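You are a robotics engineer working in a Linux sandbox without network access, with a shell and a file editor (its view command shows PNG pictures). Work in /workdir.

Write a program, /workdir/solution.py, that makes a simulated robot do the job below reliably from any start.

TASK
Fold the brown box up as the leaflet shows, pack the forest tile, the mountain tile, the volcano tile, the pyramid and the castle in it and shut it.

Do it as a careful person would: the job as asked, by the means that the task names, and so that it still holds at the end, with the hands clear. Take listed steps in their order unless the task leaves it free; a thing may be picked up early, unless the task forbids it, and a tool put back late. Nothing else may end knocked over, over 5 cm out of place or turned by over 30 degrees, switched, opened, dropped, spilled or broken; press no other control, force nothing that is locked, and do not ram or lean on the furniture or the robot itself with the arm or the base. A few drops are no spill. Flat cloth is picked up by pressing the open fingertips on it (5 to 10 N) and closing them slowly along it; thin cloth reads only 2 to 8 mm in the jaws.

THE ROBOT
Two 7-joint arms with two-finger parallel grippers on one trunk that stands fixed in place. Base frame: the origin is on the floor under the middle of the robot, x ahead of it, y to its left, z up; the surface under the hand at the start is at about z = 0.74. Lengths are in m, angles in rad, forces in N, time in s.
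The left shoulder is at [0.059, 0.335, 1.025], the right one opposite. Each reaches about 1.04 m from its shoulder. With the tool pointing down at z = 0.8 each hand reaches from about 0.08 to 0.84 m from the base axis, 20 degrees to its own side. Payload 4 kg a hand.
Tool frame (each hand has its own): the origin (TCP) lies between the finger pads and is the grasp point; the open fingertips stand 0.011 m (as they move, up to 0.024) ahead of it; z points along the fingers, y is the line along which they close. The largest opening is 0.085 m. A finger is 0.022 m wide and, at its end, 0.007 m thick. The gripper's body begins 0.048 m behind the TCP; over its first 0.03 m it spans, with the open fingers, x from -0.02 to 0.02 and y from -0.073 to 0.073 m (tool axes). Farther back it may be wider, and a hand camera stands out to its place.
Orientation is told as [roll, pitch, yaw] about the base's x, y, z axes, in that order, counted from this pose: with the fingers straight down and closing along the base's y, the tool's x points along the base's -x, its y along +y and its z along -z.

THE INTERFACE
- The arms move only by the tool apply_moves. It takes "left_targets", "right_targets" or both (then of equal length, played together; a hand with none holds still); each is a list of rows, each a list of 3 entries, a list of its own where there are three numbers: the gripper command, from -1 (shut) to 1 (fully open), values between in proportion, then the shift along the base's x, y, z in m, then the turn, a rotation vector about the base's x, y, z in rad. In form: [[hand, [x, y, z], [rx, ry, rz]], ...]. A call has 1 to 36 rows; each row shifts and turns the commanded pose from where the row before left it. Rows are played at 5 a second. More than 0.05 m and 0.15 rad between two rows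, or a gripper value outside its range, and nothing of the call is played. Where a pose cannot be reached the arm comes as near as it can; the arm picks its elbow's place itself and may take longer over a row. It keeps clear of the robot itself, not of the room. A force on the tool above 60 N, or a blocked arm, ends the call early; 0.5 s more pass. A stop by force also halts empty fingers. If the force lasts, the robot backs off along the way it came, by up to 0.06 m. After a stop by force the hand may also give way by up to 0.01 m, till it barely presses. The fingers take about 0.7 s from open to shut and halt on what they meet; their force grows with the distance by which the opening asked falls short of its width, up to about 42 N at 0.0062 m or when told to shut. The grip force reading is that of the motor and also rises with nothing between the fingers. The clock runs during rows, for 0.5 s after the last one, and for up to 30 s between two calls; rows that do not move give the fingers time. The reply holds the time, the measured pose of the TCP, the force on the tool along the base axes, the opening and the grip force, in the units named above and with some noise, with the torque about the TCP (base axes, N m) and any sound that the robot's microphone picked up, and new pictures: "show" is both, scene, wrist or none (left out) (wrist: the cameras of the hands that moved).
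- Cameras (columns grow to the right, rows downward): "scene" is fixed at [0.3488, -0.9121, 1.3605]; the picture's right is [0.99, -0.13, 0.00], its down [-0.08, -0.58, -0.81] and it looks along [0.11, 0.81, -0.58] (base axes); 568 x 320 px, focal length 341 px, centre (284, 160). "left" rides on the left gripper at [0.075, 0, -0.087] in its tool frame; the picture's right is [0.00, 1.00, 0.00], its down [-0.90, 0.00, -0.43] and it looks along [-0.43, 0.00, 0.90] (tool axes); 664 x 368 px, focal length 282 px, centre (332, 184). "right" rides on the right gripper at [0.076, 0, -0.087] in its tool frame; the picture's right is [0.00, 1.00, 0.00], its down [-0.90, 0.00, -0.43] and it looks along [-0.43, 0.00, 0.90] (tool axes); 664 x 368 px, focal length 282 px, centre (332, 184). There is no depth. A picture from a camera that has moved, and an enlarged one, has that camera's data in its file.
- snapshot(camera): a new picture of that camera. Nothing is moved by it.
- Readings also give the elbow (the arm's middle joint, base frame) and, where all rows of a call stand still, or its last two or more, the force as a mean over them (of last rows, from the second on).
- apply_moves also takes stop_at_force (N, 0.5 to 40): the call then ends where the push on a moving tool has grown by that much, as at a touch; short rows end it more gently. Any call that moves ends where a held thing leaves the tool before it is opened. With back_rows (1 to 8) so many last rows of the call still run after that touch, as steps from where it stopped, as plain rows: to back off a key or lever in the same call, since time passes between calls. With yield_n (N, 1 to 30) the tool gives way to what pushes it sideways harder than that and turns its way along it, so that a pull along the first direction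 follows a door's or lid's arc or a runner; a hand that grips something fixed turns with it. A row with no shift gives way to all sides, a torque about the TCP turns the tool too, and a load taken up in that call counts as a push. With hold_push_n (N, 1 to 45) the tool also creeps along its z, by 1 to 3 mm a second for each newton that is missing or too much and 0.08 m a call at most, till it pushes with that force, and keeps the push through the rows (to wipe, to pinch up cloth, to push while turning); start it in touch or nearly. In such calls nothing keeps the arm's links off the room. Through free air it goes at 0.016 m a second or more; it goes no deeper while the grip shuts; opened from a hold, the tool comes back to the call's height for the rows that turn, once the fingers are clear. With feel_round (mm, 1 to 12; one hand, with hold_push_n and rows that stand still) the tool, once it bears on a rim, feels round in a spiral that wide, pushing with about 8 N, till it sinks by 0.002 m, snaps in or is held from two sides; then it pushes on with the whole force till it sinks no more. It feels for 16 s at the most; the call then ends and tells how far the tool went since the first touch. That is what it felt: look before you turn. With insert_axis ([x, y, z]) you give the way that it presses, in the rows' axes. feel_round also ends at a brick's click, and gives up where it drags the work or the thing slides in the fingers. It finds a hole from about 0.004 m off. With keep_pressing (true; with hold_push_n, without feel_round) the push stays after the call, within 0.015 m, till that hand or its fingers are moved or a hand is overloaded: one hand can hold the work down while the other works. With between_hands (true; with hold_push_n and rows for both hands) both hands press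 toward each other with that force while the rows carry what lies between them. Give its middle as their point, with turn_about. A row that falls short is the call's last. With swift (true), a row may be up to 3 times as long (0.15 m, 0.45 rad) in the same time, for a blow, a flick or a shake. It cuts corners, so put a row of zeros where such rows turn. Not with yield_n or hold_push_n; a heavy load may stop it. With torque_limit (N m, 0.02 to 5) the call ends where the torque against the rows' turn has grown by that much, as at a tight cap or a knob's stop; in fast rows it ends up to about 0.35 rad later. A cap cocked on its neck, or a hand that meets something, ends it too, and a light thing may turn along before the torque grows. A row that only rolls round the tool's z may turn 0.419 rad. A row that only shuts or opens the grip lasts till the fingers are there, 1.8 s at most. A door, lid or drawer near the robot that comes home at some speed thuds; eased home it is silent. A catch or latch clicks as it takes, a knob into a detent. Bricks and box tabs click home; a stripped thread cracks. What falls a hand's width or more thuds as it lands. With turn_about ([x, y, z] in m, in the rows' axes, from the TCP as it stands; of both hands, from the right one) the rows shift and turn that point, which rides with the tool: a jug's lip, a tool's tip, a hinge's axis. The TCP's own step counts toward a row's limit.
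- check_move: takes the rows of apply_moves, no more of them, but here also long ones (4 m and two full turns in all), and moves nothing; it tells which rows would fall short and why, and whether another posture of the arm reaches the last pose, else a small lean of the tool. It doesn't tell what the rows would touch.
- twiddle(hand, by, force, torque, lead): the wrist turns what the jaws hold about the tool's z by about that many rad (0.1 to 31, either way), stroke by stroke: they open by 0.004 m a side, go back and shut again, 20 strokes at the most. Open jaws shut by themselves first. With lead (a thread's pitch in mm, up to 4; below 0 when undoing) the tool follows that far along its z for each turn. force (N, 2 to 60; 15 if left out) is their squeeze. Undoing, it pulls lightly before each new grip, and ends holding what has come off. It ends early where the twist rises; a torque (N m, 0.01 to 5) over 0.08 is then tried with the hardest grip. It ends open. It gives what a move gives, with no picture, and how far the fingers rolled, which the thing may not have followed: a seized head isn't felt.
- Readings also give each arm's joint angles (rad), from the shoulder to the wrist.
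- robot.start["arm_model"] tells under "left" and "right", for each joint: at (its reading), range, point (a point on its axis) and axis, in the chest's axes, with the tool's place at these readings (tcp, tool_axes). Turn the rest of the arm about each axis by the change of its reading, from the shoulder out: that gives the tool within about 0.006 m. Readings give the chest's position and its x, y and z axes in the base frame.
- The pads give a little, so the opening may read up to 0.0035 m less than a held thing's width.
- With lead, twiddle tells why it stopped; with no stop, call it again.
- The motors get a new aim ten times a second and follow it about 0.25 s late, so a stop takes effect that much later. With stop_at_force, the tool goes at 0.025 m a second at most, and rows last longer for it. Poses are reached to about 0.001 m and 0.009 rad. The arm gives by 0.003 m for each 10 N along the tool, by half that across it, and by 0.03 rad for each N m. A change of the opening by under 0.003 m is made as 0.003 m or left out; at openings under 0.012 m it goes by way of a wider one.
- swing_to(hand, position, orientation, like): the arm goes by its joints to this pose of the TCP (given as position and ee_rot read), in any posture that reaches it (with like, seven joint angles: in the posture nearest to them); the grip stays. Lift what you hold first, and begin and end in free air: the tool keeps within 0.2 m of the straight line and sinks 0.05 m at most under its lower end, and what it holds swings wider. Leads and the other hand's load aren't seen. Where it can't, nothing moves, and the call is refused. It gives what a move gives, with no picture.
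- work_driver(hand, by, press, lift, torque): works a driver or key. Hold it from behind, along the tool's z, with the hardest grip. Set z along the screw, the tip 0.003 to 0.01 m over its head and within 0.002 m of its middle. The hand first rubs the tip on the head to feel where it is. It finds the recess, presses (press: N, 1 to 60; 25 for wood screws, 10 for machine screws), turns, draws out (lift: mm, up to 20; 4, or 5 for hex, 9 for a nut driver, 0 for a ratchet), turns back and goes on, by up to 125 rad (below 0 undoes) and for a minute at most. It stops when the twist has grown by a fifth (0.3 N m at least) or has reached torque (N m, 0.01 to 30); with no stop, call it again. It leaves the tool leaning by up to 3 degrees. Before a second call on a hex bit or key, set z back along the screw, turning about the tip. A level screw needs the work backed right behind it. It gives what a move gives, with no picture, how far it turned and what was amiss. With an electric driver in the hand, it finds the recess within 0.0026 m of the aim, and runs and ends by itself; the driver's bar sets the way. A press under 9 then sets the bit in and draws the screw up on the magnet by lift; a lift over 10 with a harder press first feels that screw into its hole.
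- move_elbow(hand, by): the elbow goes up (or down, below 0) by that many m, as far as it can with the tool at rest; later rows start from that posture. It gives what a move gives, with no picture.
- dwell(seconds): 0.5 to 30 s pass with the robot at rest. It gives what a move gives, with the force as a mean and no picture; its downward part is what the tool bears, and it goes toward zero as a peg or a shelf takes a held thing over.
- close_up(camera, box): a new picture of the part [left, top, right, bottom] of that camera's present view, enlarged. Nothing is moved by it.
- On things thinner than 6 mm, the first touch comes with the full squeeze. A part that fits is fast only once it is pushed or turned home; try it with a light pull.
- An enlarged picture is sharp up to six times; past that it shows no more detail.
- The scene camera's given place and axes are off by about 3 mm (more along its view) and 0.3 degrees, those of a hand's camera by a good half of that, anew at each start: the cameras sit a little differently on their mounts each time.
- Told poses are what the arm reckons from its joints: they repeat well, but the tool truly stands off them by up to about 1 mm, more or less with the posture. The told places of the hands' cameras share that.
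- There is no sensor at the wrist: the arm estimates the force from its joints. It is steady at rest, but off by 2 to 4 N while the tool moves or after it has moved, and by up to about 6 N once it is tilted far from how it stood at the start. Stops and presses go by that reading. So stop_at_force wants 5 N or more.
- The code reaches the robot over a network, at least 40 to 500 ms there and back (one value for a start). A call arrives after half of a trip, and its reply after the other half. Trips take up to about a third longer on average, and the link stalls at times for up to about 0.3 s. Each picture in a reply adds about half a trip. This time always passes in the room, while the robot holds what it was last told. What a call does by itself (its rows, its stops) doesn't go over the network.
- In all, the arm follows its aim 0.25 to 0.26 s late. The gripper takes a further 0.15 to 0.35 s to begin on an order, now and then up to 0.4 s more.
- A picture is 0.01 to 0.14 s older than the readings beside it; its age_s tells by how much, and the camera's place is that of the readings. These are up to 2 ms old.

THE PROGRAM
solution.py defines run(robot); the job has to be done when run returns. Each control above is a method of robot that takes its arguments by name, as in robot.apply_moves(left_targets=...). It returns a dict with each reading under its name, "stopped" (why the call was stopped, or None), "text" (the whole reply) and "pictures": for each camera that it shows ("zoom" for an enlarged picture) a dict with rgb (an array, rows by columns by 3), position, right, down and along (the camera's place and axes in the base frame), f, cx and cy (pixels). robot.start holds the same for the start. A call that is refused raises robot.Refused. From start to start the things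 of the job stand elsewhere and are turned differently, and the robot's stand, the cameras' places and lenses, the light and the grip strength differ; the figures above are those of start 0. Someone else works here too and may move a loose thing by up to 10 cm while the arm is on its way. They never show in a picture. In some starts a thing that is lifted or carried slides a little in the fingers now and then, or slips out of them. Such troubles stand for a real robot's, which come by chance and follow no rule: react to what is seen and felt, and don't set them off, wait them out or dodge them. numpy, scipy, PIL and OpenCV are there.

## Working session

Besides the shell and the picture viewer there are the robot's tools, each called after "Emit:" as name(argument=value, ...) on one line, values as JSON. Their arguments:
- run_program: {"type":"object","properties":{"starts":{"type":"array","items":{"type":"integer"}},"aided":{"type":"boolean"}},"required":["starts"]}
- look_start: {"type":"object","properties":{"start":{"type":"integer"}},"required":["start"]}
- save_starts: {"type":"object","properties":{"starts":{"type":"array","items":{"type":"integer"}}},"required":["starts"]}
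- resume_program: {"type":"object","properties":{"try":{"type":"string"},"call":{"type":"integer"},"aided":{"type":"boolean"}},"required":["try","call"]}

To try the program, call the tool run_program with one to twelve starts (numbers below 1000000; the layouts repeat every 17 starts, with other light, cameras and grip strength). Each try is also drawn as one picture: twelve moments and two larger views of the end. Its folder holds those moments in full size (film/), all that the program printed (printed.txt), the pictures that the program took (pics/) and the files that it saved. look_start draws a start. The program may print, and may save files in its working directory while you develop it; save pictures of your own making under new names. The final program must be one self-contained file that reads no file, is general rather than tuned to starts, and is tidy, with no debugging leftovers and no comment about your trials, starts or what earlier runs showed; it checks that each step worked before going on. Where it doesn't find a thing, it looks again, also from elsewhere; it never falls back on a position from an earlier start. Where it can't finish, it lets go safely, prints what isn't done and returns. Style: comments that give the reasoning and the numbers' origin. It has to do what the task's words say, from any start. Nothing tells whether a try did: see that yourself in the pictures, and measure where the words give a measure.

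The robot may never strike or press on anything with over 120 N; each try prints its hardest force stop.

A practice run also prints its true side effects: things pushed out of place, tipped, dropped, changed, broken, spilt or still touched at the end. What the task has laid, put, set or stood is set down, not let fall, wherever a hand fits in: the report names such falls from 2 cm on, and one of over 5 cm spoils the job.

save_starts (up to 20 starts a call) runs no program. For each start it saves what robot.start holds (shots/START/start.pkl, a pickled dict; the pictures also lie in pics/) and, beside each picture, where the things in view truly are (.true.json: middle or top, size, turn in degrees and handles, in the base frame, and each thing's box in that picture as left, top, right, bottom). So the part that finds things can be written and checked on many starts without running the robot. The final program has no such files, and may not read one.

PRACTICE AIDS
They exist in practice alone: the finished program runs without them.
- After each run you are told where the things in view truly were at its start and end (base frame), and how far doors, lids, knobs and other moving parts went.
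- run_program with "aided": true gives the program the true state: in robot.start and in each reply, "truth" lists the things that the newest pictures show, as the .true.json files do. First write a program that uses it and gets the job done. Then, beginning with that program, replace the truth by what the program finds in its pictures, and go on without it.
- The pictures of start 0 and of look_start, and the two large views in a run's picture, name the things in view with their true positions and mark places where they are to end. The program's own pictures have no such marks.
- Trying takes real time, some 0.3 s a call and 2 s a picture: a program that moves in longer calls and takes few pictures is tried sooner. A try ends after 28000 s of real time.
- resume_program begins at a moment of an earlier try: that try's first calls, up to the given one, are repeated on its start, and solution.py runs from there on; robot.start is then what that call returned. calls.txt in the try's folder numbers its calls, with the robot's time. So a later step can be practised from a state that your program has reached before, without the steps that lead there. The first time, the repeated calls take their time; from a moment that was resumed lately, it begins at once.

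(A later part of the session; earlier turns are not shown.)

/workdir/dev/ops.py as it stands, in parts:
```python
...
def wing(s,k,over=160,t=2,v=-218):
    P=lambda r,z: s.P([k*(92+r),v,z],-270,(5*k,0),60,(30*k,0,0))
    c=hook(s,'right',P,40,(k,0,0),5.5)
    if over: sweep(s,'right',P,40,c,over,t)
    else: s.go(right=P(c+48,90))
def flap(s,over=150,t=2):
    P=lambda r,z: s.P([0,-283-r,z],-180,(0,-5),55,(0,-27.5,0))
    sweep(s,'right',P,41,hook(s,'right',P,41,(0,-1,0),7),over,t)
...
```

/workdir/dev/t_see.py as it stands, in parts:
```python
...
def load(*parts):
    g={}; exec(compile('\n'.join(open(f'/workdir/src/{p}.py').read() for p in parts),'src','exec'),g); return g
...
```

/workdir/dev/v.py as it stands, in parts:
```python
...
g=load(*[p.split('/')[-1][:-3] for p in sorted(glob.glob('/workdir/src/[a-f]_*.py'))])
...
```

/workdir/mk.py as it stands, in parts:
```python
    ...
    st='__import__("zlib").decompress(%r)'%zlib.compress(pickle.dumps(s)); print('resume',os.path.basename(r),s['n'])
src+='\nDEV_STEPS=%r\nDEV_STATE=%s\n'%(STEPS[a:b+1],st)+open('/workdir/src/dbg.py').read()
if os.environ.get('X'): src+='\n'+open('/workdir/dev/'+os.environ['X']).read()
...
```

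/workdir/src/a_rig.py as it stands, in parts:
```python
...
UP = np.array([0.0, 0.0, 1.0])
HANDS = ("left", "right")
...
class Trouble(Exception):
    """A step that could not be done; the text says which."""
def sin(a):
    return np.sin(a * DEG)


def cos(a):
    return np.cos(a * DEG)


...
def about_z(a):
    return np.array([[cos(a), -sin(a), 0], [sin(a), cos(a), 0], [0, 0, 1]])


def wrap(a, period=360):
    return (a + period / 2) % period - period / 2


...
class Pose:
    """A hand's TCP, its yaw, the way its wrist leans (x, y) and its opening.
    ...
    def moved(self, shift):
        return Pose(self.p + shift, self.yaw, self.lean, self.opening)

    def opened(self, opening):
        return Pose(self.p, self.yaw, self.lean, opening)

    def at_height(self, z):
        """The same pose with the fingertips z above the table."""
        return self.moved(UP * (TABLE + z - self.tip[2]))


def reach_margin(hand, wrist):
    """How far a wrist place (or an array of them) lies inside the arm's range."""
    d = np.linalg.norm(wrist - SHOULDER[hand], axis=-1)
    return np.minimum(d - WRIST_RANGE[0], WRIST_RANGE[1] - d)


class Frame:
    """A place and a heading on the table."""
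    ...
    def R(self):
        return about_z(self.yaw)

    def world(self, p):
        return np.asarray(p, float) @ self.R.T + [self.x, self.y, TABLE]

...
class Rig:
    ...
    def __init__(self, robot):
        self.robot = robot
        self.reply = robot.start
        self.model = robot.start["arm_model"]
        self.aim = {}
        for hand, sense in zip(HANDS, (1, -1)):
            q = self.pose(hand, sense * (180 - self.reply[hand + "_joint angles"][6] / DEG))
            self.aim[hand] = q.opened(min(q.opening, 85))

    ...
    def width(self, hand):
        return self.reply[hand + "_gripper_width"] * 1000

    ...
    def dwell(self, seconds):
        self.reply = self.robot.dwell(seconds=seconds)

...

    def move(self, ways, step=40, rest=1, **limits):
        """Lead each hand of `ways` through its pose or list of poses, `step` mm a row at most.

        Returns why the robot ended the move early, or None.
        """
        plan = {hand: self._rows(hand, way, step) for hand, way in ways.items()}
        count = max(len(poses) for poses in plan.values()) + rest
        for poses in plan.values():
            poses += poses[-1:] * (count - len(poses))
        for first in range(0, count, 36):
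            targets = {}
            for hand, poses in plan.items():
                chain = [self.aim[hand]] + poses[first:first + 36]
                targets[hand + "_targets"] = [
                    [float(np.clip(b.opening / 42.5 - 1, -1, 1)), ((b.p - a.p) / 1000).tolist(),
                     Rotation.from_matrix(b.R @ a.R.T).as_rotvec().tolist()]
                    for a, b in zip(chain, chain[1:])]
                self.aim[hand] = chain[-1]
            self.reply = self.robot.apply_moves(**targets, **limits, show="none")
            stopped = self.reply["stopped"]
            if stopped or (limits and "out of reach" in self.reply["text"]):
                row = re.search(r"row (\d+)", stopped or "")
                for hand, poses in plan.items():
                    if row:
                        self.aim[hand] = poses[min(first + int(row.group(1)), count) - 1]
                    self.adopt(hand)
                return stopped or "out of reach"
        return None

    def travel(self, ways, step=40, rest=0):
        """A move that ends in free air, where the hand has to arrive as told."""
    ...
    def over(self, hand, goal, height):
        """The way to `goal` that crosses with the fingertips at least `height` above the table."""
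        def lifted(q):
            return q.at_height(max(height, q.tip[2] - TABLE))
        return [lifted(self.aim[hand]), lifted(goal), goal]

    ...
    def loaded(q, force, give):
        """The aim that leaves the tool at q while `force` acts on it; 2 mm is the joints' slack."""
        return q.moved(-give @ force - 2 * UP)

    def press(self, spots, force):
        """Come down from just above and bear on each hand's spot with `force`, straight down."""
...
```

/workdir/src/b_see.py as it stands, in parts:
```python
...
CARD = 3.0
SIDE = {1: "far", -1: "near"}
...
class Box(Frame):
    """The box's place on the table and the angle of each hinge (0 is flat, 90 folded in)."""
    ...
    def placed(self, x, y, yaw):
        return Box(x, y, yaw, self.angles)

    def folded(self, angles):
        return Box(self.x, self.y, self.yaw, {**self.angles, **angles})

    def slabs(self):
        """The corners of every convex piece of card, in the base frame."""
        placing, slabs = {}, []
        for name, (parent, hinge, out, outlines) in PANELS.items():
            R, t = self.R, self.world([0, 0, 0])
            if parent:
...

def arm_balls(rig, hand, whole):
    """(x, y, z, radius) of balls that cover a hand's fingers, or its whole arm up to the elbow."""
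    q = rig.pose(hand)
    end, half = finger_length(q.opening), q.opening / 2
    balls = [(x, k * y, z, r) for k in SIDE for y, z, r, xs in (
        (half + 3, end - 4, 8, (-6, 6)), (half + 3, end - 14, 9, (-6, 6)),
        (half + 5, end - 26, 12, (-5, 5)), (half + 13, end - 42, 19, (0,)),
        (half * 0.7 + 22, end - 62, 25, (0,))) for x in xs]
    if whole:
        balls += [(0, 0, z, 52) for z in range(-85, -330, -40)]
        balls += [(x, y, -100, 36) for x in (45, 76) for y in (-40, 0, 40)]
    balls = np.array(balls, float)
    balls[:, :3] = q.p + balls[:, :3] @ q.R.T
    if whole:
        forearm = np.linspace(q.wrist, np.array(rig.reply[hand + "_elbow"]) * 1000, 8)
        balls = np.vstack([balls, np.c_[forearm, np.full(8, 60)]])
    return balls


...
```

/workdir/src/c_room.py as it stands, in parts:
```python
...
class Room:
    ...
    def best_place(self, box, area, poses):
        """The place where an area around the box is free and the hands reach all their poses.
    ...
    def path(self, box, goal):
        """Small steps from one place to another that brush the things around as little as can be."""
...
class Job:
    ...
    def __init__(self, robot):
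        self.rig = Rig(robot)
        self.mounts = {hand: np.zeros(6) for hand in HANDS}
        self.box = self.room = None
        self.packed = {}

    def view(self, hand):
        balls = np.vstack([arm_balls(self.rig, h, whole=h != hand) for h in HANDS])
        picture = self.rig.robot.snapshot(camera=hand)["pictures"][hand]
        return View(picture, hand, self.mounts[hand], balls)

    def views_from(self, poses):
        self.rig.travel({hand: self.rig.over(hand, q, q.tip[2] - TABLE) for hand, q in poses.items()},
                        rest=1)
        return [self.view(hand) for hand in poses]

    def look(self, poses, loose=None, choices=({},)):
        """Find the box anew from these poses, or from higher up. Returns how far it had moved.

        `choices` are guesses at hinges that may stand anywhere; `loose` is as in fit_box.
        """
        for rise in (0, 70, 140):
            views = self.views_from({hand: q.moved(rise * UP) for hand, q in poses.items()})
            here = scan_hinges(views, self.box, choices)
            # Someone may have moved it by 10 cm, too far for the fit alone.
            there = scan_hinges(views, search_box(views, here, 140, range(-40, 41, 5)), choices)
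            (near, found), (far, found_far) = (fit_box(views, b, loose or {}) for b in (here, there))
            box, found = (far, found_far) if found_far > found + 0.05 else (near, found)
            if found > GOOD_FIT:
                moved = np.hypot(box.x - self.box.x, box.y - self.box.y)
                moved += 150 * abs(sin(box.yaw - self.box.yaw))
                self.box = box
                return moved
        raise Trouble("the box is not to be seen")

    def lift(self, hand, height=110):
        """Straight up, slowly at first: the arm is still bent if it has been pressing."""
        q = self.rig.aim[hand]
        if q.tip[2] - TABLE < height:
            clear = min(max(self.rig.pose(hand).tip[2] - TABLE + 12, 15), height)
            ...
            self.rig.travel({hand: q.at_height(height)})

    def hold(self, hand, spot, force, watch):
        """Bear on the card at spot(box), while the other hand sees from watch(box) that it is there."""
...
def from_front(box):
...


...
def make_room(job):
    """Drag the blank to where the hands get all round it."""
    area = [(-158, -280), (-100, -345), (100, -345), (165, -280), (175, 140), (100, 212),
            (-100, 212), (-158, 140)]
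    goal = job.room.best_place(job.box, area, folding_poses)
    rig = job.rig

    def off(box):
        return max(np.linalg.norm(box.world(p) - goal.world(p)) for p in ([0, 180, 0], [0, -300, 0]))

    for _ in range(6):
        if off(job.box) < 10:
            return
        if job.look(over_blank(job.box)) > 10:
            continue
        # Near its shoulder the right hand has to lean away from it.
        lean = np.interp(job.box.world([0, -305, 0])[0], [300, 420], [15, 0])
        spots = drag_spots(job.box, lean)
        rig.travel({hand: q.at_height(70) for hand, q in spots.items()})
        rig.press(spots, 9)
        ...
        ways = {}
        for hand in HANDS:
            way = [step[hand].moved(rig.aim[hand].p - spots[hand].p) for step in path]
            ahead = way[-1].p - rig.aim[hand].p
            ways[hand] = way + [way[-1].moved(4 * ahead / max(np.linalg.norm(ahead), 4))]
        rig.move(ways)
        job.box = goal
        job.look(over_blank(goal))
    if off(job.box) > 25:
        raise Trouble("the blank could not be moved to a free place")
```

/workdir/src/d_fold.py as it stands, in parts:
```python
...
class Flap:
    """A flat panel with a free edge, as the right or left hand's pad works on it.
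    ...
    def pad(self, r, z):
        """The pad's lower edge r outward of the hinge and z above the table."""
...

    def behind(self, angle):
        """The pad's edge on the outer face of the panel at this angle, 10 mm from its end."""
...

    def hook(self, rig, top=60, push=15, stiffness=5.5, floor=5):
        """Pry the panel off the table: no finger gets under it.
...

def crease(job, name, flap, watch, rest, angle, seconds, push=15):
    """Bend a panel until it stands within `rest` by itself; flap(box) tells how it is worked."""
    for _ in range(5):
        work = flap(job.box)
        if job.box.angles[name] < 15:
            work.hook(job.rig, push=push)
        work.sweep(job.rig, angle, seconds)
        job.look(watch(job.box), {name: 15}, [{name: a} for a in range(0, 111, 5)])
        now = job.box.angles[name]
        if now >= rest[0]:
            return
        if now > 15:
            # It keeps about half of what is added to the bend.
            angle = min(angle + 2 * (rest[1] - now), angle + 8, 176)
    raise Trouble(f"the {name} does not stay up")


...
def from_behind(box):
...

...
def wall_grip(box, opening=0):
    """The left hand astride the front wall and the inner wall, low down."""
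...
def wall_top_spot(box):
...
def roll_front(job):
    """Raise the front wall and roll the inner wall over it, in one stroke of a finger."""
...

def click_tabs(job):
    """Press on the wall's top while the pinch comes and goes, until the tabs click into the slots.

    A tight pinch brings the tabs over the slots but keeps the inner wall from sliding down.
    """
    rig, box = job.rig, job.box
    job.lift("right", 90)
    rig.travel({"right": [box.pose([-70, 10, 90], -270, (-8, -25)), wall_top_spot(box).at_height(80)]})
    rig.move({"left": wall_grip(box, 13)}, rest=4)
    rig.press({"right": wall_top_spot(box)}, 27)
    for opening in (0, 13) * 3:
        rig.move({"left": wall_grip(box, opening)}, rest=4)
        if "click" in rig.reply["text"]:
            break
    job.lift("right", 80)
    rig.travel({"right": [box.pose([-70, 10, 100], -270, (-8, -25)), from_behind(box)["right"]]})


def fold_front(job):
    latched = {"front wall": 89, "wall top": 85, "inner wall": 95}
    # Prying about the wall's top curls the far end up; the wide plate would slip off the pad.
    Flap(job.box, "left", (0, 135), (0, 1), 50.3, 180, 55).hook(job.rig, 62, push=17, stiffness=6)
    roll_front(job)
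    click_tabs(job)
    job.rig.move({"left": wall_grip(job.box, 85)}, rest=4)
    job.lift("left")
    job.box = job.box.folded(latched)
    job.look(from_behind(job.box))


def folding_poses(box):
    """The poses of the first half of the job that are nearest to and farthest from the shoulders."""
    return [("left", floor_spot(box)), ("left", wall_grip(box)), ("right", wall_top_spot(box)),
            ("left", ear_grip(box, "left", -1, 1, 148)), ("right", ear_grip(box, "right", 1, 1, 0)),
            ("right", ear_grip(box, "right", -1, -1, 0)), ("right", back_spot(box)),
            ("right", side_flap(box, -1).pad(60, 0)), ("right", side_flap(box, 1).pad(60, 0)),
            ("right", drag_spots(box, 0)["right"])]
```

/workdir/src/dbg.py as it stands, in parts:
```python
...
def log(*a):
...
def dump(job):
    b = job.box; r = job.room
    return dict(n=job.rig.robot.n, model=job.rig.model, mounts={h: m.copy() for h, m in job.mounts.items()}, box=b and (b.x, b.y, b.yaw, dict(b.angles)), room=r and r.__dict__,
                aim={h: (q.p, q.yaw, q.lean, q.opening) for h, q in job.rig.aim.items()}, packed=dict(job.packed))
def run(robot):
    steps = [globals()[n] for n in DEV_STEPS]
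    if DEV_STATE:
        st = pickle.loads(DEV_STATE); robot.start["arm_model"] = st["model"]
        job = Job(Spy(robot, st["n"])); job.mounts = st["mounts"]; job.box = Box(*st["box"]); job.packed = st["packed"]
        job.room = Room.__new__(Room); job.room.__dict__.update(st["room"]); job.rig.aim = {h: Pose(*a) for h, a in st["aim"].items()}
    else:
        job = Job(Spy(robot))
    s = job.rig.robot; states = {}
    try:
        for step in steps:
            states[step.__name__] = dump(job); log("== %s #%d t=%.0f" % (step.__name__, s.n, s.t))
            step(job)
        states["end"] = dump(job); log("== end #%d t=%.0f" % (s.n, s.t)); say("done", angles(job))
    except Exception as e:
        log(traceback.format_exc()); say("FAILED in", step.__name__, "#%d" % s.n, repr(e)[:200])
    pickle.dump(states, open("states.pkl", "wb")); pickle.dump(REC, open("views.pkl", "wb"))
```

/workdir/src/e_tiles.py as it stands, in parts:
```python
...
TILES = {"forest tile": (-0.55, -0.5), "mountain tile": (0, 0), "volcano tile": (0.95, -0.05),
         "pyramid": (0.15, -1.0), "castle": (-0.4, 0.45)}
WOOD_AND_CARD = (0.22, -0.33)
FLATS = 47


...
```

View /workdir/runs/054_start47/film.png

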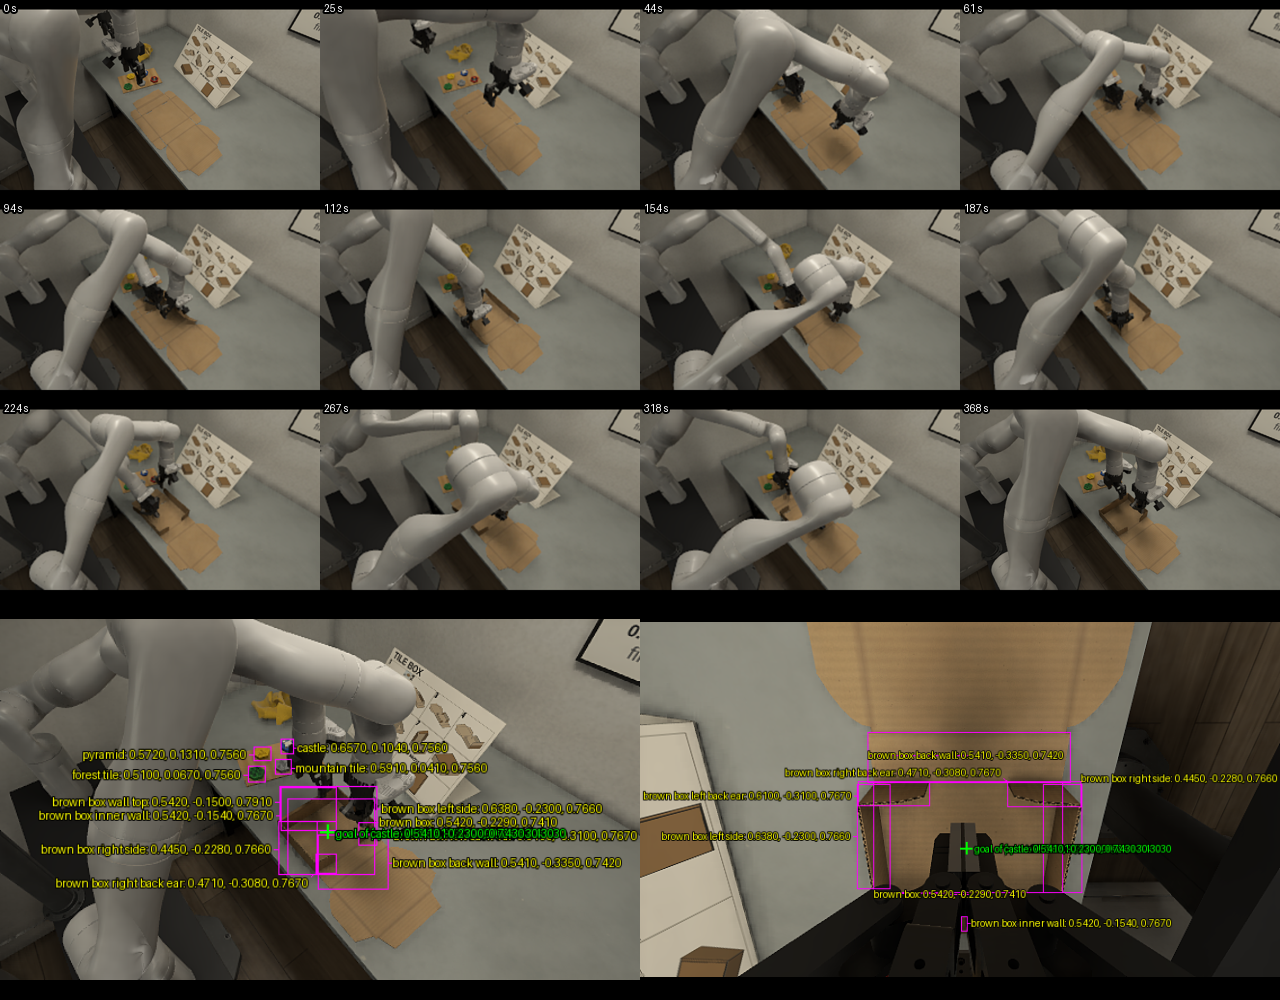

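```bash
cd /workdir && cat dev/t_see.py dev/t_room2.py lay.py | head -120; python3 - <<'E'
import json
d=json.load(open('/workdir/shots/0/pics/000_left.true.json')) if 0 else None
import glob
print(glob.glob('/workdir/shots/0/*'),glob.glob('/workdir/shots/0/pics/*'))
E
```

```text
import pickle,sys,time,numpy as np,cv2
from PIL import Image
sys.path.insert(0,'/workdir')
def load(*parts):
    g={}; exec(compile('\n'.join(open(f'/workdir/src/{p}.py').read() for p in parts),'src','exec'),g); return g
def draw(g,view,box,gain=1.4):
    im=(255*np.clip((view.rgb-4)/255,0,1)**(1/gain)).astype('u1').copy()
    im[view.clear<.5]=im[view.clear<.5]//2+np.array([0,0,90],'u1')
    if box is not None:
        sl=box.slabs(); e,s,n=view.outline(sl)
        if len(e):
            at=g['between'](view.project(np.vstack(sl)),e,s); m=view.edges(at,n,3)
            for p,d in zip(at,m): cv2.circle(im,(int(round(p[0])),int(round(p[1]))),1,(255,0,0) if np.isnan(d) else (0,255,0) if abs(d)<1.5 else (255,255,0),-1)
    return im
def grid(ims,cols,scale=1,out='/workdir/pics/m.png'):
    ims=list(ims); ims+=[ims[0]*0]*(-len(ims)%cols)
    m=np.vstack([np.hstack(ims[k:k+cols]) for k in range(0,len(ims),cols)])
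    Image.fromarray(m).resize((int(m.shape[1]*scale),int(m.shape[0]*scale)),Image.LANCZOS).save(out)
class FakeRig:
    def __init__(s,g,reply): s.g=g; s.reply=reply
    def pose(s,h): return s.g['Rig'].pose(s,h,0)
    def width(s,h): return s.reply[h+'_gripper_width']*1000
def views_of(g,reply,mounts,hands=('left','right')):
    r=FakeRig(g,reply)
    return [g['View'](reply['pictures'][h],h,mounts[h],np.vstack([g['arm_balls'](r,o,o!=h) for o in g['HANDS']])) for h in hands]
if __name__=='__main__':
    np.set_printoptions(precision=2,suppress=True,linewidth=200)
    g=load('a_rig','b_see'); ims=[]
    for s in (20,22,30,32):
        b,o=pickle.load(open(f'runs/053_start{s}/survey.pkl','rb')); M={h:np.zeros(6) for h in g['HANDS']}
        t=time.time(); V=sum([views_of(g,r,M) for r in o],[]); t1=time.time()
        B=g['search_box'](V[:4],g['Box'](500,-150,0),300,range(-180,180,6)); t2=time.time()
        tr=np.array([b['centre'][0]*1000,b['centre'][1]*1000,g['wrap'](b['yaw']-180)]); e=lambda B: np.array([B.x,B.y,B.yaw])-tr
        print(s,'coarse',e(B))
        B,q=g['fit_box'](V[:4],B,{}); print('  fit',e(B),round(q,2)); t3=time.time()
        B,q=g['fit_box'](V,B,dict.fromkeys(g['HINGES'],.3),M); print('  cal',e(B),round(q,2),M, np.array(list(B.angles.values())))
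        for v in V: B1,q=g['fit_box']([v],B,{}); print('     one',e(B1),round(q,2))
        print('  time',t1-t,t2-t1,t3-t2)
        if s==22: ims=[draw(g,v,B) for v in V]
    grid(ims,2)
from t_room import *
import glob
def rec_view(g,r): return views_of(g,{**r['reply'],'pictures':{r['hand']:r['picture']}},{r['hand']:r['mount']},[r['hand']])[0]
if __name__=='__main__':
  ims=[];vs=[]
  for d in sorted(glob.glob('runs/'+sys.argv[1]+'*')):
    S=pickle.load(open(d+'/states.pkl','rb')); R=pickle.load(open(d+'/views.pkl','rb')); st=S['make_room']
    V=[rec_view(g,r) for r in R if r['n']<=st['n']][-8:]
    for v in V: v.mount=st['mounts'][v.hand]
    B=g['Box'](*st['box']); room=g['Room'](V,B)
    area = [(-158, -280), (-100, -345), (100, -345), (165, -280), (175, 140), (100, 212),(-100, 212), (-158, 140)]
    goal=room.best_place(B,area,g['folding_poses']); path=room.path(B,goal); print(d,goal.x,goal.y,goal.yaw)
    ims.append(show_room(g,room,B,goal,path))
    if not vs:
        for v in V:
            im=draw(g,v,B); m=room._bare(v,B)>0; im[m]=im[m]*np.array([.6,1,.6]); vs.append(im)
  grid(ims,4,out='pics/m2.png'); grid(vs,4,.6)
  a,b=np.array(Image.open('pics/m.png')),np.array(Image.open('pics/m2.png')); b=cv2.resize(b,(a.shape[1],int(b.shape[0]*a.shape[1]/b.shape[1]))); Image.fromarray(np.vstack([a,b])).save('pics/m.png')
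import numpy as np, json, cv2, pickle
from PIL import Image
from ortho import proj
def truth(i):
    T={}
    for c in ['scene','left','right']:
        for t in json.load(open(f'/workdir/shots/{i}/pics/000_{c}.true.json'))['things']: T[t['name']]=t
    return T
if __name__=='__main__':
  tiles=[]
  for i in range(17):
    T=truth(i); b=T['brown box']; a=np.radians(b['yaw']+180); B=np.array([[np.cos(a),-np.sin(a)],[np.sin(a),np.cos(a)]])
    st=pickle.load(open(f'shots/{i}/start.pkl','rb'))
    s=2.5
    V,U=np.meshgrid(np.arange(500,-450,-s),np.arange(350,-350,-s))
    xy=np.stack([U,V],-1)@B.T/1000+b['centre'][:2]; P=np.dstack([xy,np.full(U.shape,0.741)])
    out=np.zeros(U.shape+(3,),'u1')
    for cam in('scene','left','right'):
        c=st['pictures'][cam]; u,v=proj(c,P); h,w=c['rgb'].shape[:2]
        im=cv2.remap(c['rgb'],(u-.5).astype('f4'),(v-.5).astype('f4'),cv2.INTER_LINEAR)
        ok=(u>0)&(u<w)&(v>0)&(v<h)
        if cam!='scene': ok&=(v<215)|((abs(u-332)<95)&(v<350))
        out[ok]=im[ok]
    out=(255*(out/255)**0.7).astype('u1')
    px=lambda u,v:(int((500-v)/s),int((350-u)/s))
    for u in(200,-200): cv2.line(out,px(u,500),px(u,-450),(255,0,0))
    cv2.line(out,px(350,250),px(-350,250),(255,0,0))
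    for sh in((0.06,0.33),(0.06,-0.33)):
        q=B.T@(np.array(sh)-b['centre'][:2])*1000; cv2.circle(out,px(*q),int(720/s),(0,255,255) if sh[1]>0 else (0,0,255))
    cv2.putText(out,str(i),(3,15),0,0.6,(255,255,0),2)
    tiles.append(out)
    print(i,np.round(st['right_position'],2),np.round(st['left_position'],2),st['right_ee_rot'],st['right_joint angles'][6],st['left_joint angles'][6],st['chest position'],round(st['pictures']['right']['f']))
  tiles+= [tiles[0]*0]*3
  Image.fromarray(np.vstack([np.hstack(tiles[k*5:k*5+5]) for k in range(4)])).save('pics/m.png')
['/workdir/shots/0/start.pkl', '/workdir/shots/0/pics'] ['/workdir/shots/0/pics/000_scene.png', '/workdir/shots/0/pics/000_left.json', '/workdir/shots/0/pics/000_left.png', '/workdir/shots/0/pics/000_scene.json', '/workdir/shots/0/pics/000_scene.true.json', '/workdir/shots/0/pics/000_right.true.json', '/workdir/shots/0/pics/000_right.png', '/workdir/shots/0/pics/000_left.true.json', '/workdir/shots/0/pics/000_right.json']
```

```bash
cd /workdir && python3 - <<'E'
import re
def sub(path, old, new, count=1):
    s=open(path).read(); assert s.count(old)>=1,(path,old); open(path,'w').write(s.replace(old,new,count))
# sounds
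sub('src/a_rig.py','''        self.aim = {}
        for hand, sense''','''        self.clicks = 0
        self.aim = {}
        for hand, sense''')
sub('src/a_rig.py','''            stopped = self.reply["stopped"]
            if stopped or''','''            self.clicks += self.reply["text"].count("click")
            stopped = self.reply["stopped"]
            if stopped or''')
# fingers as balls, for any pose
sub('src/b_see.py','''def arm_balls(rig, hand, whole):
    """(x, y, z, radius) of balls that cover a hand's fingers, or its whole arm up to the elbow."""
    q = rig.pose(hand)
    end,''','''def hand_balls(q, whole=False):
    """(x, y, z, radius) of balls that cover the fingers of a hand at q, or the whole hand."""
    end,''')
sub('src/b_see.py','''    balls[:, :3] = q.p + balls[:, :3] @ q.R.T
    if whole:
        forearm = np.linspace(q.wrist, np.array(rig.reply[hand + "_elbow"]) * 1000, 8)
        balls = np.vstack([balls, np.c_[forearm, np.full(8, 60)]])
    return balls
''','''    return np.c_[q.p + balls[:, :3] @ q.R.T, balls[:, 3]]


def arm_balls(rig, hand, whole):
    """The same for a hand where it is now; the whole of it takes in the forearm."""
    q = rig.pose(hand)
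    forearm = np.linspace(q.wrist, np.array(rig.reply[hand + "_elbow"]) * 1000, 8 * whole)
    return np.vstack([hand_balls(q, whole), np.c_[forearm, np.full(len(forearm), 60)]])
''')
sub('src/b_see.py','''    def folded(self, angles):
        return Box(self.x, self.y, self.yaw, {**self.angles, **angles})
''','''    def folded(self, angles):
        return Box(self.x, self.y, self.yaw, {**self.angles, **angles})

    def apart(self, other):
        """How far the ends of the box lie from those of another placing of it."""
        ends = [[0, 100, 0], [0, -250, 0]]
        return np.linalg.norm(self.world(ends) - other.world(ends), axis=1).max()
''')
sub('src/c_room.py','''                moved = np.hypot(box.x - self.box.x, box.y - self.box.y)
                moved += 150 * abs(sin(box.yaw - self.box.yaw))
                self.box = box
                return moved
''','''                moved, self.box = box.apart(self.box), box
                return moved
''')
sub('src/c_room.py','''    rig = job.rig

    def off(box):
        return max(np.linalg.norm(box.world(p) - goal.world(p)) for p in ([0, 180, 0], [0, -300, 0]))

    for _ in range(6):
        if off(job.box) < 10:''','''    rig = job.rig
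    for _ in range(6):
        if job.box.apart(goal) < 9:''')
sub('src/c_room.py','''    if off(job.box) > 25:''','''    if job.box.apart(goal) > 25:''')
sub('src/d_fold.py','''rest, angle, seconds, push=15):
    """Bend a panel until it stands within `rest` by itself; flap(box) tells how it is worked."""''','''rest, angle, seconds, **prying):
    """Bend a panel until it stands by itself at rest = (least, wanted) degrees.

    flap(box) tells how it is worked; `angle` and `seconds` are those of the first try.
    """''')
sub('src/d_fold.py','work.hook(job.rig, push=push)','work.hook(job.rig, **prying)')
s=open('src/d_fold.py').read()
a=s.index('def click_tabs'); b=s.index('def folding_poses')
s=s[:a]+'''def click_tabs(job):
    """Press on the wall's top while the pinch comes and goes, until the tabs click into the slots.

    A tight pinch brings the tabs over the slots but keeps the inner wall from sliding down.
    """
    rig, box = job.rig, job.box
    job.lift("right", 90)
    rig.travel({"right": [box.pose([-70, 10, 90], -270, (-8, -25)), wall_top_spot(box).at_height(80)]})
    rig.move({"left": wall_grip(box, 13)}, rest=4)
    rig.press({"right": wall_top_spot(box)}, 27)
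    for opening in (0, 13) * 4:
        if rig.clicks >= 2:
            break
        rig.move({"left": wall_grip(box, opening)}, rest=4)
    job.lift("right", 80)
    rig.travel({"right": [box.pose([-70, 10, 100], -270, (-8, -25)), from_behind(box)["right"]]})


def fold_front(job):
    rig, names = job.rig, ("front wall", "wall top", "inner wall")
    # Latched; let go unlatched; pried up only; flat.
    states = [dict(zip(names, angles)) for angles in ((89, 85, 95), (50, 25, 65), (0, 0, 20), (0, 0, 0))]
    for _ in range(4):
        rig.clicks = 0
        if job.box.angles["inner wall"] < 10:
            # Prying about the wall's top curls the far end up; the whole plate would slip off.
            Flap(job.box, "left", (0, 135), (0, 1), 50.3, 180, 55).hook(rig, 62, push=17, stiffness=6)
        roll_front(job)
        if 2 * CARD < rig.width("left") < 5 * CARD:
            click_tabs(job)
        rig.move({"left": wall_grip(job.box, 85)}, rest=4)
        for hand in HANDS:
            job.lift(hand)
        job.look(from_front(job.box), dict.fromkeys(names, 6), states)
        if job.box.angles["front wall"] > 80:
            job.box = job.box.folded(states[0])
            return
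        job.hold("right", back_spot, 35, from_front)
    raise Trouble("the front wall does not latch")


'''+s[b:]
open('src/d_fold.py','w').write(s)
E
cat > src/f_lid.py <<'E'
# ---------------------------------------------------------------------------------------------
# The lid

def heading(a):
    """The way out along a panel of the lid's chain that has turned up by a from flat."""
    return np.array([0, -cos(a), sin(a)])


def lid_point(back, lid, r, inward=-CARD / 2):
    """The point r along the lid from its hinge, at these angles of the back wall and the lid."""
    return (np.array([0, -81.5, CARD / 2]) + 48.5 * heading(back) + r * heading(back + lid)
            + inward * heading(back + lid + 90))


def wing_flap(box, k):
    return Flap(box, "right", (k * 92, -196), (k, 0), 40, -270, 60)


def lid_flap(box):
    return Flap(box, "right", (0, -283), (0, -1), 41, -180, 55)


def lid_spot(box):
    return box.pose([0, -170, CARD], 180, (0, 38), 0, (0, 4))


def middle_spot(box):
    """The left hand on the floor, between the front wall and where the lid will swing."""
    return box.pose([0, 12, CARD], 90, (0, 26), 0, (0, 10))


def over_lid(box):
    return {"right": box.pose([0, -270, 150], -270)}


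def beside(box):
    """The right camera sees past the raised lid into the box, and leaves the left hand room."""
    return {"right": box.pose([-150, -160, 225], -90, (0, -20))}


def behind_lid(box, back, r, lean):
    """The shut right hand, laid back, on the outside of the lid."""
    return box.pose(lid_point(back, 20, r), -180, (0, -lean), 0, (0, 7))


def fork(box, back, lid, wing):
    """The open right hand astride the far corner: one finger on the lid, the other on the wing.

    The hand is set askew so that the second fingertip stands well out on the wing. It stands up
    as the lid comes over, but less than the lid, to stay clear of the table.
    """
    opening, askew = 80, 21
    lean = (11, np.interp(back + lid, [55, 90, 135, 180], [-55, -35, 0, 20]))
    across = opening * Pose([0, 0, 0], askew - 90, lean).R[:, 1]
    depth = across @ heading(back + lid + 90) - CARD / 2
    u = 92 + (CARD / 2 + depth * cos(wing)) / sin(wing) - across[0]
    return box.pose(lid_point(back, lid, 92) + [u, 0, 0], askew - 270, lean, opening,
                    about_z(askew)[:2, :2] @ [-opening / 2, 11])


def prod(box, back, lid, wing):
    """The shut left hand on the near wing, 27 mm from its hinge."""
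    u = 92 + CARD / 2 / sin(wing) + 27 * cos(wing)
    return box.pose(lid_point(back, lid, 108, 27 * sin(wing)) - [u, 0, 0], 0, (-18, 22), 0, (11, 7))


def on_lid(box, lid, r):
    return box.pose(lid_point(90, lid, r) + [10, 0, 0], -270, (0, -20), 0, (0, 11))


def on_flap(box, lid, flap):
    """The shut left hand, laid forward, on the outside of the flap, 22 mm from its hinge."""
    p = lid_point(90, lid, 153, 0) + 22 * heading(90 + lid + flap) - CARD / 2 * heading(180 + lid + flap)
    return box.pose(p - [20, 0, 0], 180, (0, 50), 0, (0, -7))


def packing_poses(box):
    """The poses of the second half of the job that are nearest to and farthest from the shoulders."""
    return [("left", lid_spot(box)), ("left", wall_grip(box)), ("left", on_flap(box, 74, 70)),
            ("left", prod(box, 58, 27, 100)), ("left", tile_grip(slot_frame(box, SLOTS[0]), CARD)),
            ("right", wing_flap(box, -1).pad(50, 0)), ("right", wing_flap(box, 1).pad(50, 0)),
            ("right", lid_flap(box).behind(172)), ("right", behind_lid(box, 0, 190, 60)),
            ("right", fork(box, 25, 15, 45)), ("right", fork(box, 90, 63, 100))]


def slide_box(job):
    """With its front rolled up the box is shorter: bring it to where the left hand gets at its back."""
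    area = [(-150, -280), (-100, -345), (100, -345), (165, -280), (165, 125), (-150, 125)]
    rig, goal = job.rig, job.room.best_place(job.box, area, packing_poses)
    for _ in range(5):
        if job.box.apart(goal) < 12:
            return
        rig.travel({"left": rig.over("left", wall_grip(job.box, 44).at_height(70), 100)})
        if job.look(from_behind(job.box)) > 8:
            continue
        if not rig.move({"left": wall_grip(job.box, 44)}, step=20, rest=0, stop_at_force=10):
            rig.move({"left": wall_grip(job.box)}, rest=3)
            if rig.width("left") > 2 * CARD:
                rig.move({"left": [wall_grip(step) for step in job.room.path(job.box, goal)]})
                job.box = job.box.placed(goal.x, goal.y, goal.yaw)
            rig.move({"left": wall_grip(job.box, 44)}, rest=3)
        job.lift("left")
        job.look(from_behind(job.box))
    raise Trouble("the box could not be slid within reach")


def crease_lid(job):
    """Crease the wings and the flap while the lid lies flat and can be held down."""
    job.hold("left", lid_spot, 36, over_lid)
    for k, side in SIDE.items():
        crease(job, f"{side} wing", lambda box: wing_flap(box, k), over_lid, (45, 55), 98, 2, push=14)
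    crease(job, "flap", lid_flap, over_lid, (86, 92), 172, 0, stiffness=7)
    job.rig.travel(over_lid(job.box))
    job.lift("left")


def raise_lid(job):
    """Pry the lid up by the flap's corner, get under it and push the back wall up to square."""
    rig, loose = job.rig, {"back wall": 10, "lid": 10}
    job.hold("left", middle_spot, 30, over_lid)
    for _ in range(4):
        if job.box.angles["back wall"] + job.box.angles["lid"] > 12:
            break
        Flap(job.box, "right", (0, -130), (0, -1), 154.5, -180, 55).hook(rig, 40, 8, 2, floor=0)
        job.lift("right", 150)
        job.look(over_lid(job.box), {"back wall": 3, "lid": 8}, [{"lid": a} for a in range(0, 36, 5)])
    else:
        raise Trouble("the lid could not be pried up")
    for _ in range(3):
        box = job.box
        under = [box.pose([0, v, z], -180, (0, -lean)) for v, z, lean in (
            (-340, 130, 20), (-320, 40, 60), (-300, 22, 60), (-255, 22, 60))]
        rig.travel({"right": rig.over("right", under[0], 150) + under[1:3]})
        # The push moves down the lid as it rises; high up it would bend the lid's own hinge.
        stroke = [behind_lid(box, *q) for q in ((5, 120, 60), (20, 90, 60), (35, 60, 58), (50, 35, 52),
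                                                (65, 20, 45), (80, 15, 38), (93, 15, 32))]
        rig.move({"right": under[3:] + stroke}, step=12)
        rig.dwell(10)
        rig.travel({"right": stroke[-2:2:-1] + [behind_lid(box, 35, 70, 55), behind_lid(box, 20, 150, 50)]},
                   step=25)
        job.look(beside(box), loose, [{"back wall": b, "lid": a} for b in range(0, 61, 15) for a in (10, 25)])
        if job.box.angles["back wall"] > 30:
            job.lift("left")
            return
    raise Trouble("the back wall does not stay up")


def enter_wings(job):
    """Squeeze both wings past square and bring the lid over until they are between the side walls.

    The two hands push against each other, which also keeps the light box from sliding away.
    """
    rig, box = job.rig, job.box

    def both(states):
        return {"right": [fork(box, *s) for s in states], "left": [prod(box, *s) for s in states]}

    start = fork(box, 25, 15, 45)
    rig.travel({"right": rig.over("right", start.moved(box.R @ [0, -20, 60]), 225) + [start],
                "left": rig.over("left", box.pose([-170, 0, 170], 0, (-18, 22)), 170)})
    rig.move({"right": [fork(box, 45, 22, 45), fork(box, 58, 27, 45)]}, step=12)
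    near = prod(box, 58, 27, 45)
    rig.travel({"left": [near.moved(box.R @ [-15, 0, 30]), near]}, step=20)
    rig.move(both([(58, 27, wing) for wing in (60, 75, 90, 100)]), step=20)
    rig.move(both([(back, lid, 100) for back, lid in (
        (64, 30), (70, 33), (76, 36), (82, 40), (86, 43), (89, 47), (90, 50), (90, 54), (90, 58),
        (90, 63))]), step=30)
    rig.move(both([(90, 63, 50)]), step=8)
    rig.travel({"left": box.pose([-170, 90, 170], 0, (-18, 22))})
    job.lift("right", 190)
    rig.travel({"left": from_front(box)["left"].at_height(190)})


def press_lid(job):
    """Push the lid down at its front as far as it goes. Returns its angle, as felt."""
    rig, box = job.rig, job.box
    start = box.angles["lid"] - 10
    rig.travel({"right": rig.over("right", on_lid(box, start, 125), 160)})
    rig.move({"right": [on_lid(box, a, 125) for a in np.linspace(start, 96, 8)]}, step=5, stop_at_force=12)
    rig.dwell(3)
    angles = np.arange(40, 100)
    felt = np.interp(-rig.pose("right").p[2], [-on_lid(box, a, 125).p[2] for a in angles], angles)
    job.lift("right", 150)
    return felt


def tuck_flap(job):
    """The flap has landed on the front wall: bear on the lid and push the flap in until it drops."""
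    rig, box, landed = job.rig, job.box, 73.6
    ready = on_flap(box, 70, 60).moved(box.R @ [0, 30, 60])
    rig.travel({"right": rig.over("right", on_lid(box, 55, 55), 150),
                "left": rig.over("left", ready, 150) + [on_flap(box, 72, 70)]}, rest=1)
    give = rig.give("right")
    rig.move({"right": [on_lid(box, 64, 55), rig.loaded(on_lid(box, landed, 55), 9 * UP, give)]}, step=4)
    rig.move({"left": on_flap(box, landed, 112)}, step=4)
    rig.move({"left": on_flap(box, 77, 112), "right": rig.loaded(on_lid(box, 78, 55), 8 * UP, give)}, step=4)
    rig.travel({"left": [on_flap(box, 77, 112).moved(box.R @ [0, 50, 30]), ready.at_height(150)]}, step=20)
    job.lift("right", 150)


def shut_lid(job):
    wings = [f"{side} wing" for side in SIDE.values()]

    def look():
        choices = [{"back wall": back, "lid": lid, wings[0]: far, wings[1]: near}
                   for back, lid in ((50, 25), (88, 55), (88, 65), (88, 75), (88, 90))
                   for far in (60, 90) for near in (60, 90)]
        job.look(beside(job.box), {"back wall": 4, "lid": 8, "flap": 6, **dict.fromkeys(wings, 6)}, choices)

    job.look(beside(job.box), {"back wall": 4, "lid": 4})
    enter_wings(job)
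    look()
    if min(job.box.angles[wing] for wing in wings) < 78:
        raise Trouble("a wing of the lid did not go in")
    for _ in range(4):
        felt = press_lid(job)
        look()
        if felt > 87 and job.box.angles["lid"] > 85:
            return
        if felt <= 87:
            tuck_flap(job)
            look()
    raise Trouble("the lid does not stay shut")
E
cat >> src/e_tiles.py <<'E'


def find_tile(job, name):
    """Look the table over from above, the board first. Notes every tile that is seen on the way."""
    table = Frame(0, 0, 0)
    for x, y, yaw in ((520, 230, 90), (500, 60, 90), (380, 300, 90), (620, 230, 90), (480, 200, 180)):
        pose = table.pose([x, y, 290], yaw, about_z(yaw)[:2, 0] * 20, 85)
        seen = hexagons(job.views_from({"left": pose})[0], (x, y - 50), 330, BOARD + BASE)
        job.tiles.update({n: tile for n, (strength, tile) in seen.items() if strength > CLEAR_HEXAGON})
        if seen[name][0] > CLEAR_HEXAGON:
            return
    raise Trouble(f"the {name} was not found")


def tile_grip(tile, surface, opening=0):
    """The left hand on two flats of a tile that lies on `surface`, 1.5 mm clear of that.

    It leans away from its camera, which gives the camera a view from above, keeps it off the
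    raised lid and lengthens the reach.
    """
    return tile.pose([0, 0, surface + 4.3], 0, (14, 0), FLATS).opened(opening)


def slot_frame(box, slot):
    return Frame(*box.world([*slot, 0])[:2], box.yaw + 90)


def finger_room(job, name, q):
    """How far the fingers at q stay from the other tiles and from the walls of the box."""
    balls = hand_balls(q)
    local = job.box.local(balls[:, :3])
    to_wall = abs(np.max(abs(local[:, :2] - [0, -1]) - [96.5, 79], 1)) - 2
    room = [np.hypot(to_wall, np.maximum(local[:, 2] - 53, 0))]
    for other, tile in job.tiles.items():
        if other != name:
            flats = np.array([[cos(a), sin(a), 0] for a in (0, 60, 120)])
            to_side = abs(tile.local(balls[:, :3]) @ flats.T).max(1) - FLATS / 2
            room.append(np.hypot(np.maximum(to_side, 0), np.maximum(local[:, 2] - BOARD - BASE, 0)))
    # The balls are 4.5 mm fatter than the fingers.
    return np.min(room - balls[:, 3]) + 4.5


def best_flats(job, name):
    """The tile, turned to the pair of flats that the hand gets at best; None if it gets at none."""
    tile, best = job.tiles[name], (0, None)
    for yaw in np.arange(20 + (tile.yaw - 110) % 60, 260, 60):
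        turned = Frame(tile.x, tile.y, yaw)
        q = tile_grip(turned, CARD, OPEN)
        score = min(finger_room(job, name, q), 6) * np.clip(reach_margin("left", q.wrist) / 15, 0, 1)
        best = max(best, (score * (1 - abs(yaw - 90) / 1000), turned), key=lambda pair: pair[0])
    return best[1]


def pick_tile(job, name):
    """Take a tile where it was last seen. Returns False if it wasn't there or wasn't caught."""
    rig = job.rig
    for _ in range(4):
        tile = best_flats(job, name)
        if tile is None:
            return False
        q = tile_grip(tile, BOARD, OPEN)
        hover = q.moved(-90 * q.R[:, 2])
        strength, seen = hexagons(job.views_from({"left": hover})[0], (tile.x, tile.y), 160, BOARD + BASE)[name]
        if strength < CLEAR_HEXAGON:
            return False
        job.tiles[name] = seen
        if np.hypot(seen.x - tile.x, seen.y - tile.y) < 20:
            break
    tile = Frame(seen.x, seen.y, tile.yaw + wrap(seen.yaw - 90 - tile.yaw, 60))
    # Down until the fingertips feel what the tile lies on; they get 3.5 mm longer as they shut.
    rig.travel({"left": tile_grip(tile, 60, OPEN)})
    rig.move({"left": tile_grip(tile, -14, OPEN)}, step=6, rest=0, stop_at_force=6)
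    surface = rig.pose("left").p[2] - tile_grip(tile, -5).p[2]
    if surface < BOARD + 5:
        rig.travel({"left": tile_grip(tile, surface, OPEN)}, step=6)
        rig.move({"left": tile_grip(tile, surface)}, rest=4)
        if abs(rig.width("left") - FLATS) < 4:
            return True
        rig.move({"left": tile_grip(tile, surface, OPEN)}, rest=3)
    job.lift("left")
    return False


def carry(job, way):
    """Take the tile along a way. Returns whether it is still in the hand."""
    stopped = job.rig.move({"left": way}, step=25)
    return not stopped and job.rig.width("left") > FLATS - 10


def place_tile(job, name, slot):
    """Bring the held tile over the front wall and set it down by touch. Returns whether it held."""
    rig, low, high = job.rig, 34, 62
    gate = slot_frame(job.box, (slot[0], 135))
    # Low over the other tiles, so that a tile that slips has not far to fall.
    inside = job.box.local(rig.aim["left"].tip)[1] < 125
    way = rig.over("left", tile_grip(gate, high if inside else low), 4.3 + (high if inside else low))
    if not carry(job, way):
        return False
    job.look(beside(job.box), {"back wall": 3, "lid": 3})
    place = slot_frame(job.box, slot)
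    if not carry(job, rig.over("left", tile_grip(place, high), high + 4.3) + [tile_grip(place, 32)]):
        return False
    rig.move({"left": tile_grip(place, -10)}, step=5, rest=0, stop_at_force=5)
    if rig.width("left") < FLATS - 10:
        return False
    down = rig.pose("left").p[2] - tile_grip(place, 0).p[2]
    rig.move({"left": tile_grip(place, down + 1, FLATS + 6)}, rest=4)
    job.tiles[name] = place
    return True


def pack_tiles(job):
    rig = job.rig
    for _ in range(20):
        todo = [name for name in TILES if name not in job.packed]
        if not todo:
            return
        name = todo[0]
        slot = [slot for slot in SLOTS if slot not in job.packed.values()][0]
        if name not in job.tiles:
            find_tile(job, name)
        if pick_tile(job, name) and place_tile(job, name, slot):
            job.packed[name] = slot
        else:
            del job.tiles[name]
        job.lift("left")
        rig.travel({"left": rig.over("left", tile_grip(slot_frame(job.box, (0, 150)), 110, OPEN), 110)})
    raise Trouble("not all tiles could be packed")
E
python3 - <<'E'
s=open('/workdir/src/e_tiles.py').read()
s=s.replace('FLATS = 47\n','''FLATS, BASE, BOARD = 47, 11, 6
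OPEN = 64
CLEAR_HEXAGON = 0.08
# Two, one and two, from the back, with room for the opened fingers beside each.
SLOTS = [(37, -43), (-37, -43), (0, -3), (37, 38), (-37, 38)]
''')
open('/workdir/src/e_tiles.py','w').write(s)
s=open('/workdir/src/c_room.py').read()
s=s.replace("        self.packed = {}\n","        self.tiles, self.packed = {}, {}\n")
open('/workdir/src/c_room.py','w').write(s)
s=open('/workdir/src/dbg.py').read()
s=s.replace("packed=dict(job.packed))","packed=dict(job.packed), tiles={n: (t.x, t.y, t.yaw) for n, t in job.tiles.items()})")
s=s.replace('job.packed = st["packed"]\n','job.packed = st["packed"]; job.tiles = {n: Frame(*t) for n, t in st.get("tiles", {}).items()}\n')
s=s.replace('''def move(self, ways''','''_hex = hexagons
def hexagons(view, *a, **k):
    r = _hex(view, *a, **k); o = "  hex #%d %s " % (view.n, view.hand[0])
    for n, (st, f, *_) in r.items():
        t = SPY[0].T.get(n)
        if st > .03: o += "| %s %.2f " % (n[:3], st) + ("%.0f,%.0f %.0f z%.0f " % (f.x - t["centre"][0] * 1000, f.y - t["centre"][1] * 1000, wrap(f.yaw - t["yaw"] - 30, 60), t["centre"][2] * 1000 - 740) if t else "%.0f,%.0f " % (f.x, f.y))
    log(o); return r
SPY = []
def move(self, ways''')
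s=s.replace("    s = job.rig.robot; states = {}\n","    s = job.rig.robot; states = {}; SPY.append(s)\n")
open('/workdir/src/dbg.py','w').write(s)
E
python3 - <<'E'
import sys; sys.path.insert(0,'/workdir/dev'); sys.path.insert(0,'/workdir')
from v import *
# compare the ported fork/prod/tuck with the old reference
import importlib.util
ref={}; exec(open('/workdir/dev/lib.py').read()+open('/workdir/dev/ops.py').read(),ref)
class S: pass
s=ref['Rig'].__new__(ref['Rig']); s.o=np.array([.5,-.15,.74]); s.yaw=5; s.B=ref['rz'](5)
B=g['Box'](500,-150,5)
lam=lambda t: np.interp(t,[55,90,135,180],[-55,-35,0,20])
for b,l,al in((25,15,45),(58,27,100),(90,63,100)):
    r=ref['fork'](s,b,l,al,lam=lam(b+l),w=80,psi=21,phi=11,r=92); q=g['fork'](B,b,l,al); print(r.p*1000-q.p,r.yaw-q.yaw)
    r=ref['prod'](s,b,l,al); q=g['prod'](B,b,l,al); print(r.p*1000-q.p)
r=ref['tuck'](s,73,100); print(r.p*1000-g['on_flap'](B,73,100).p)
r=ref['pushpt'](s,50,20,35,52); print(r.p*1000-g['behind_lid'](B,50,35,52).p)
for xy in((500,-150),(420,-100),(550,-130),(550,-230)):
    B=g['Box'](*xy,0); print(xy,[int(np.linalg.norm(q.wrist-g['SHOULDER'][h])) for h,q in g['packing_poses'](B)+[('right',g['beside'](B)['right'])]])
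E
```

```text
[0. 0. 0.] 0
[ 0.  0. -0.]
[ 0. -0.  0.] 0
[ 0. -0.  0.]
[-0.  0. -0.] 0
[0. 0. 0.]
[0. 0. 0.]
[-0.4  4.1  6.8]
(500, -150) [632, 602, 445, 542, 656, 303, 583, 449, 609, 634, 615, 396]
(420, -100) [540, 511, 353, 468, 564, 228, 505, 365, 518, 541, 567, 332]
(550, -130) [654, 627, 487, 550, 681, 353, 633, 496, 634, 672, 668, 430]
(550, -230) [724, 693, 521, 633, 747, 364, 639, 515, 700, 715, 637, 457]
```

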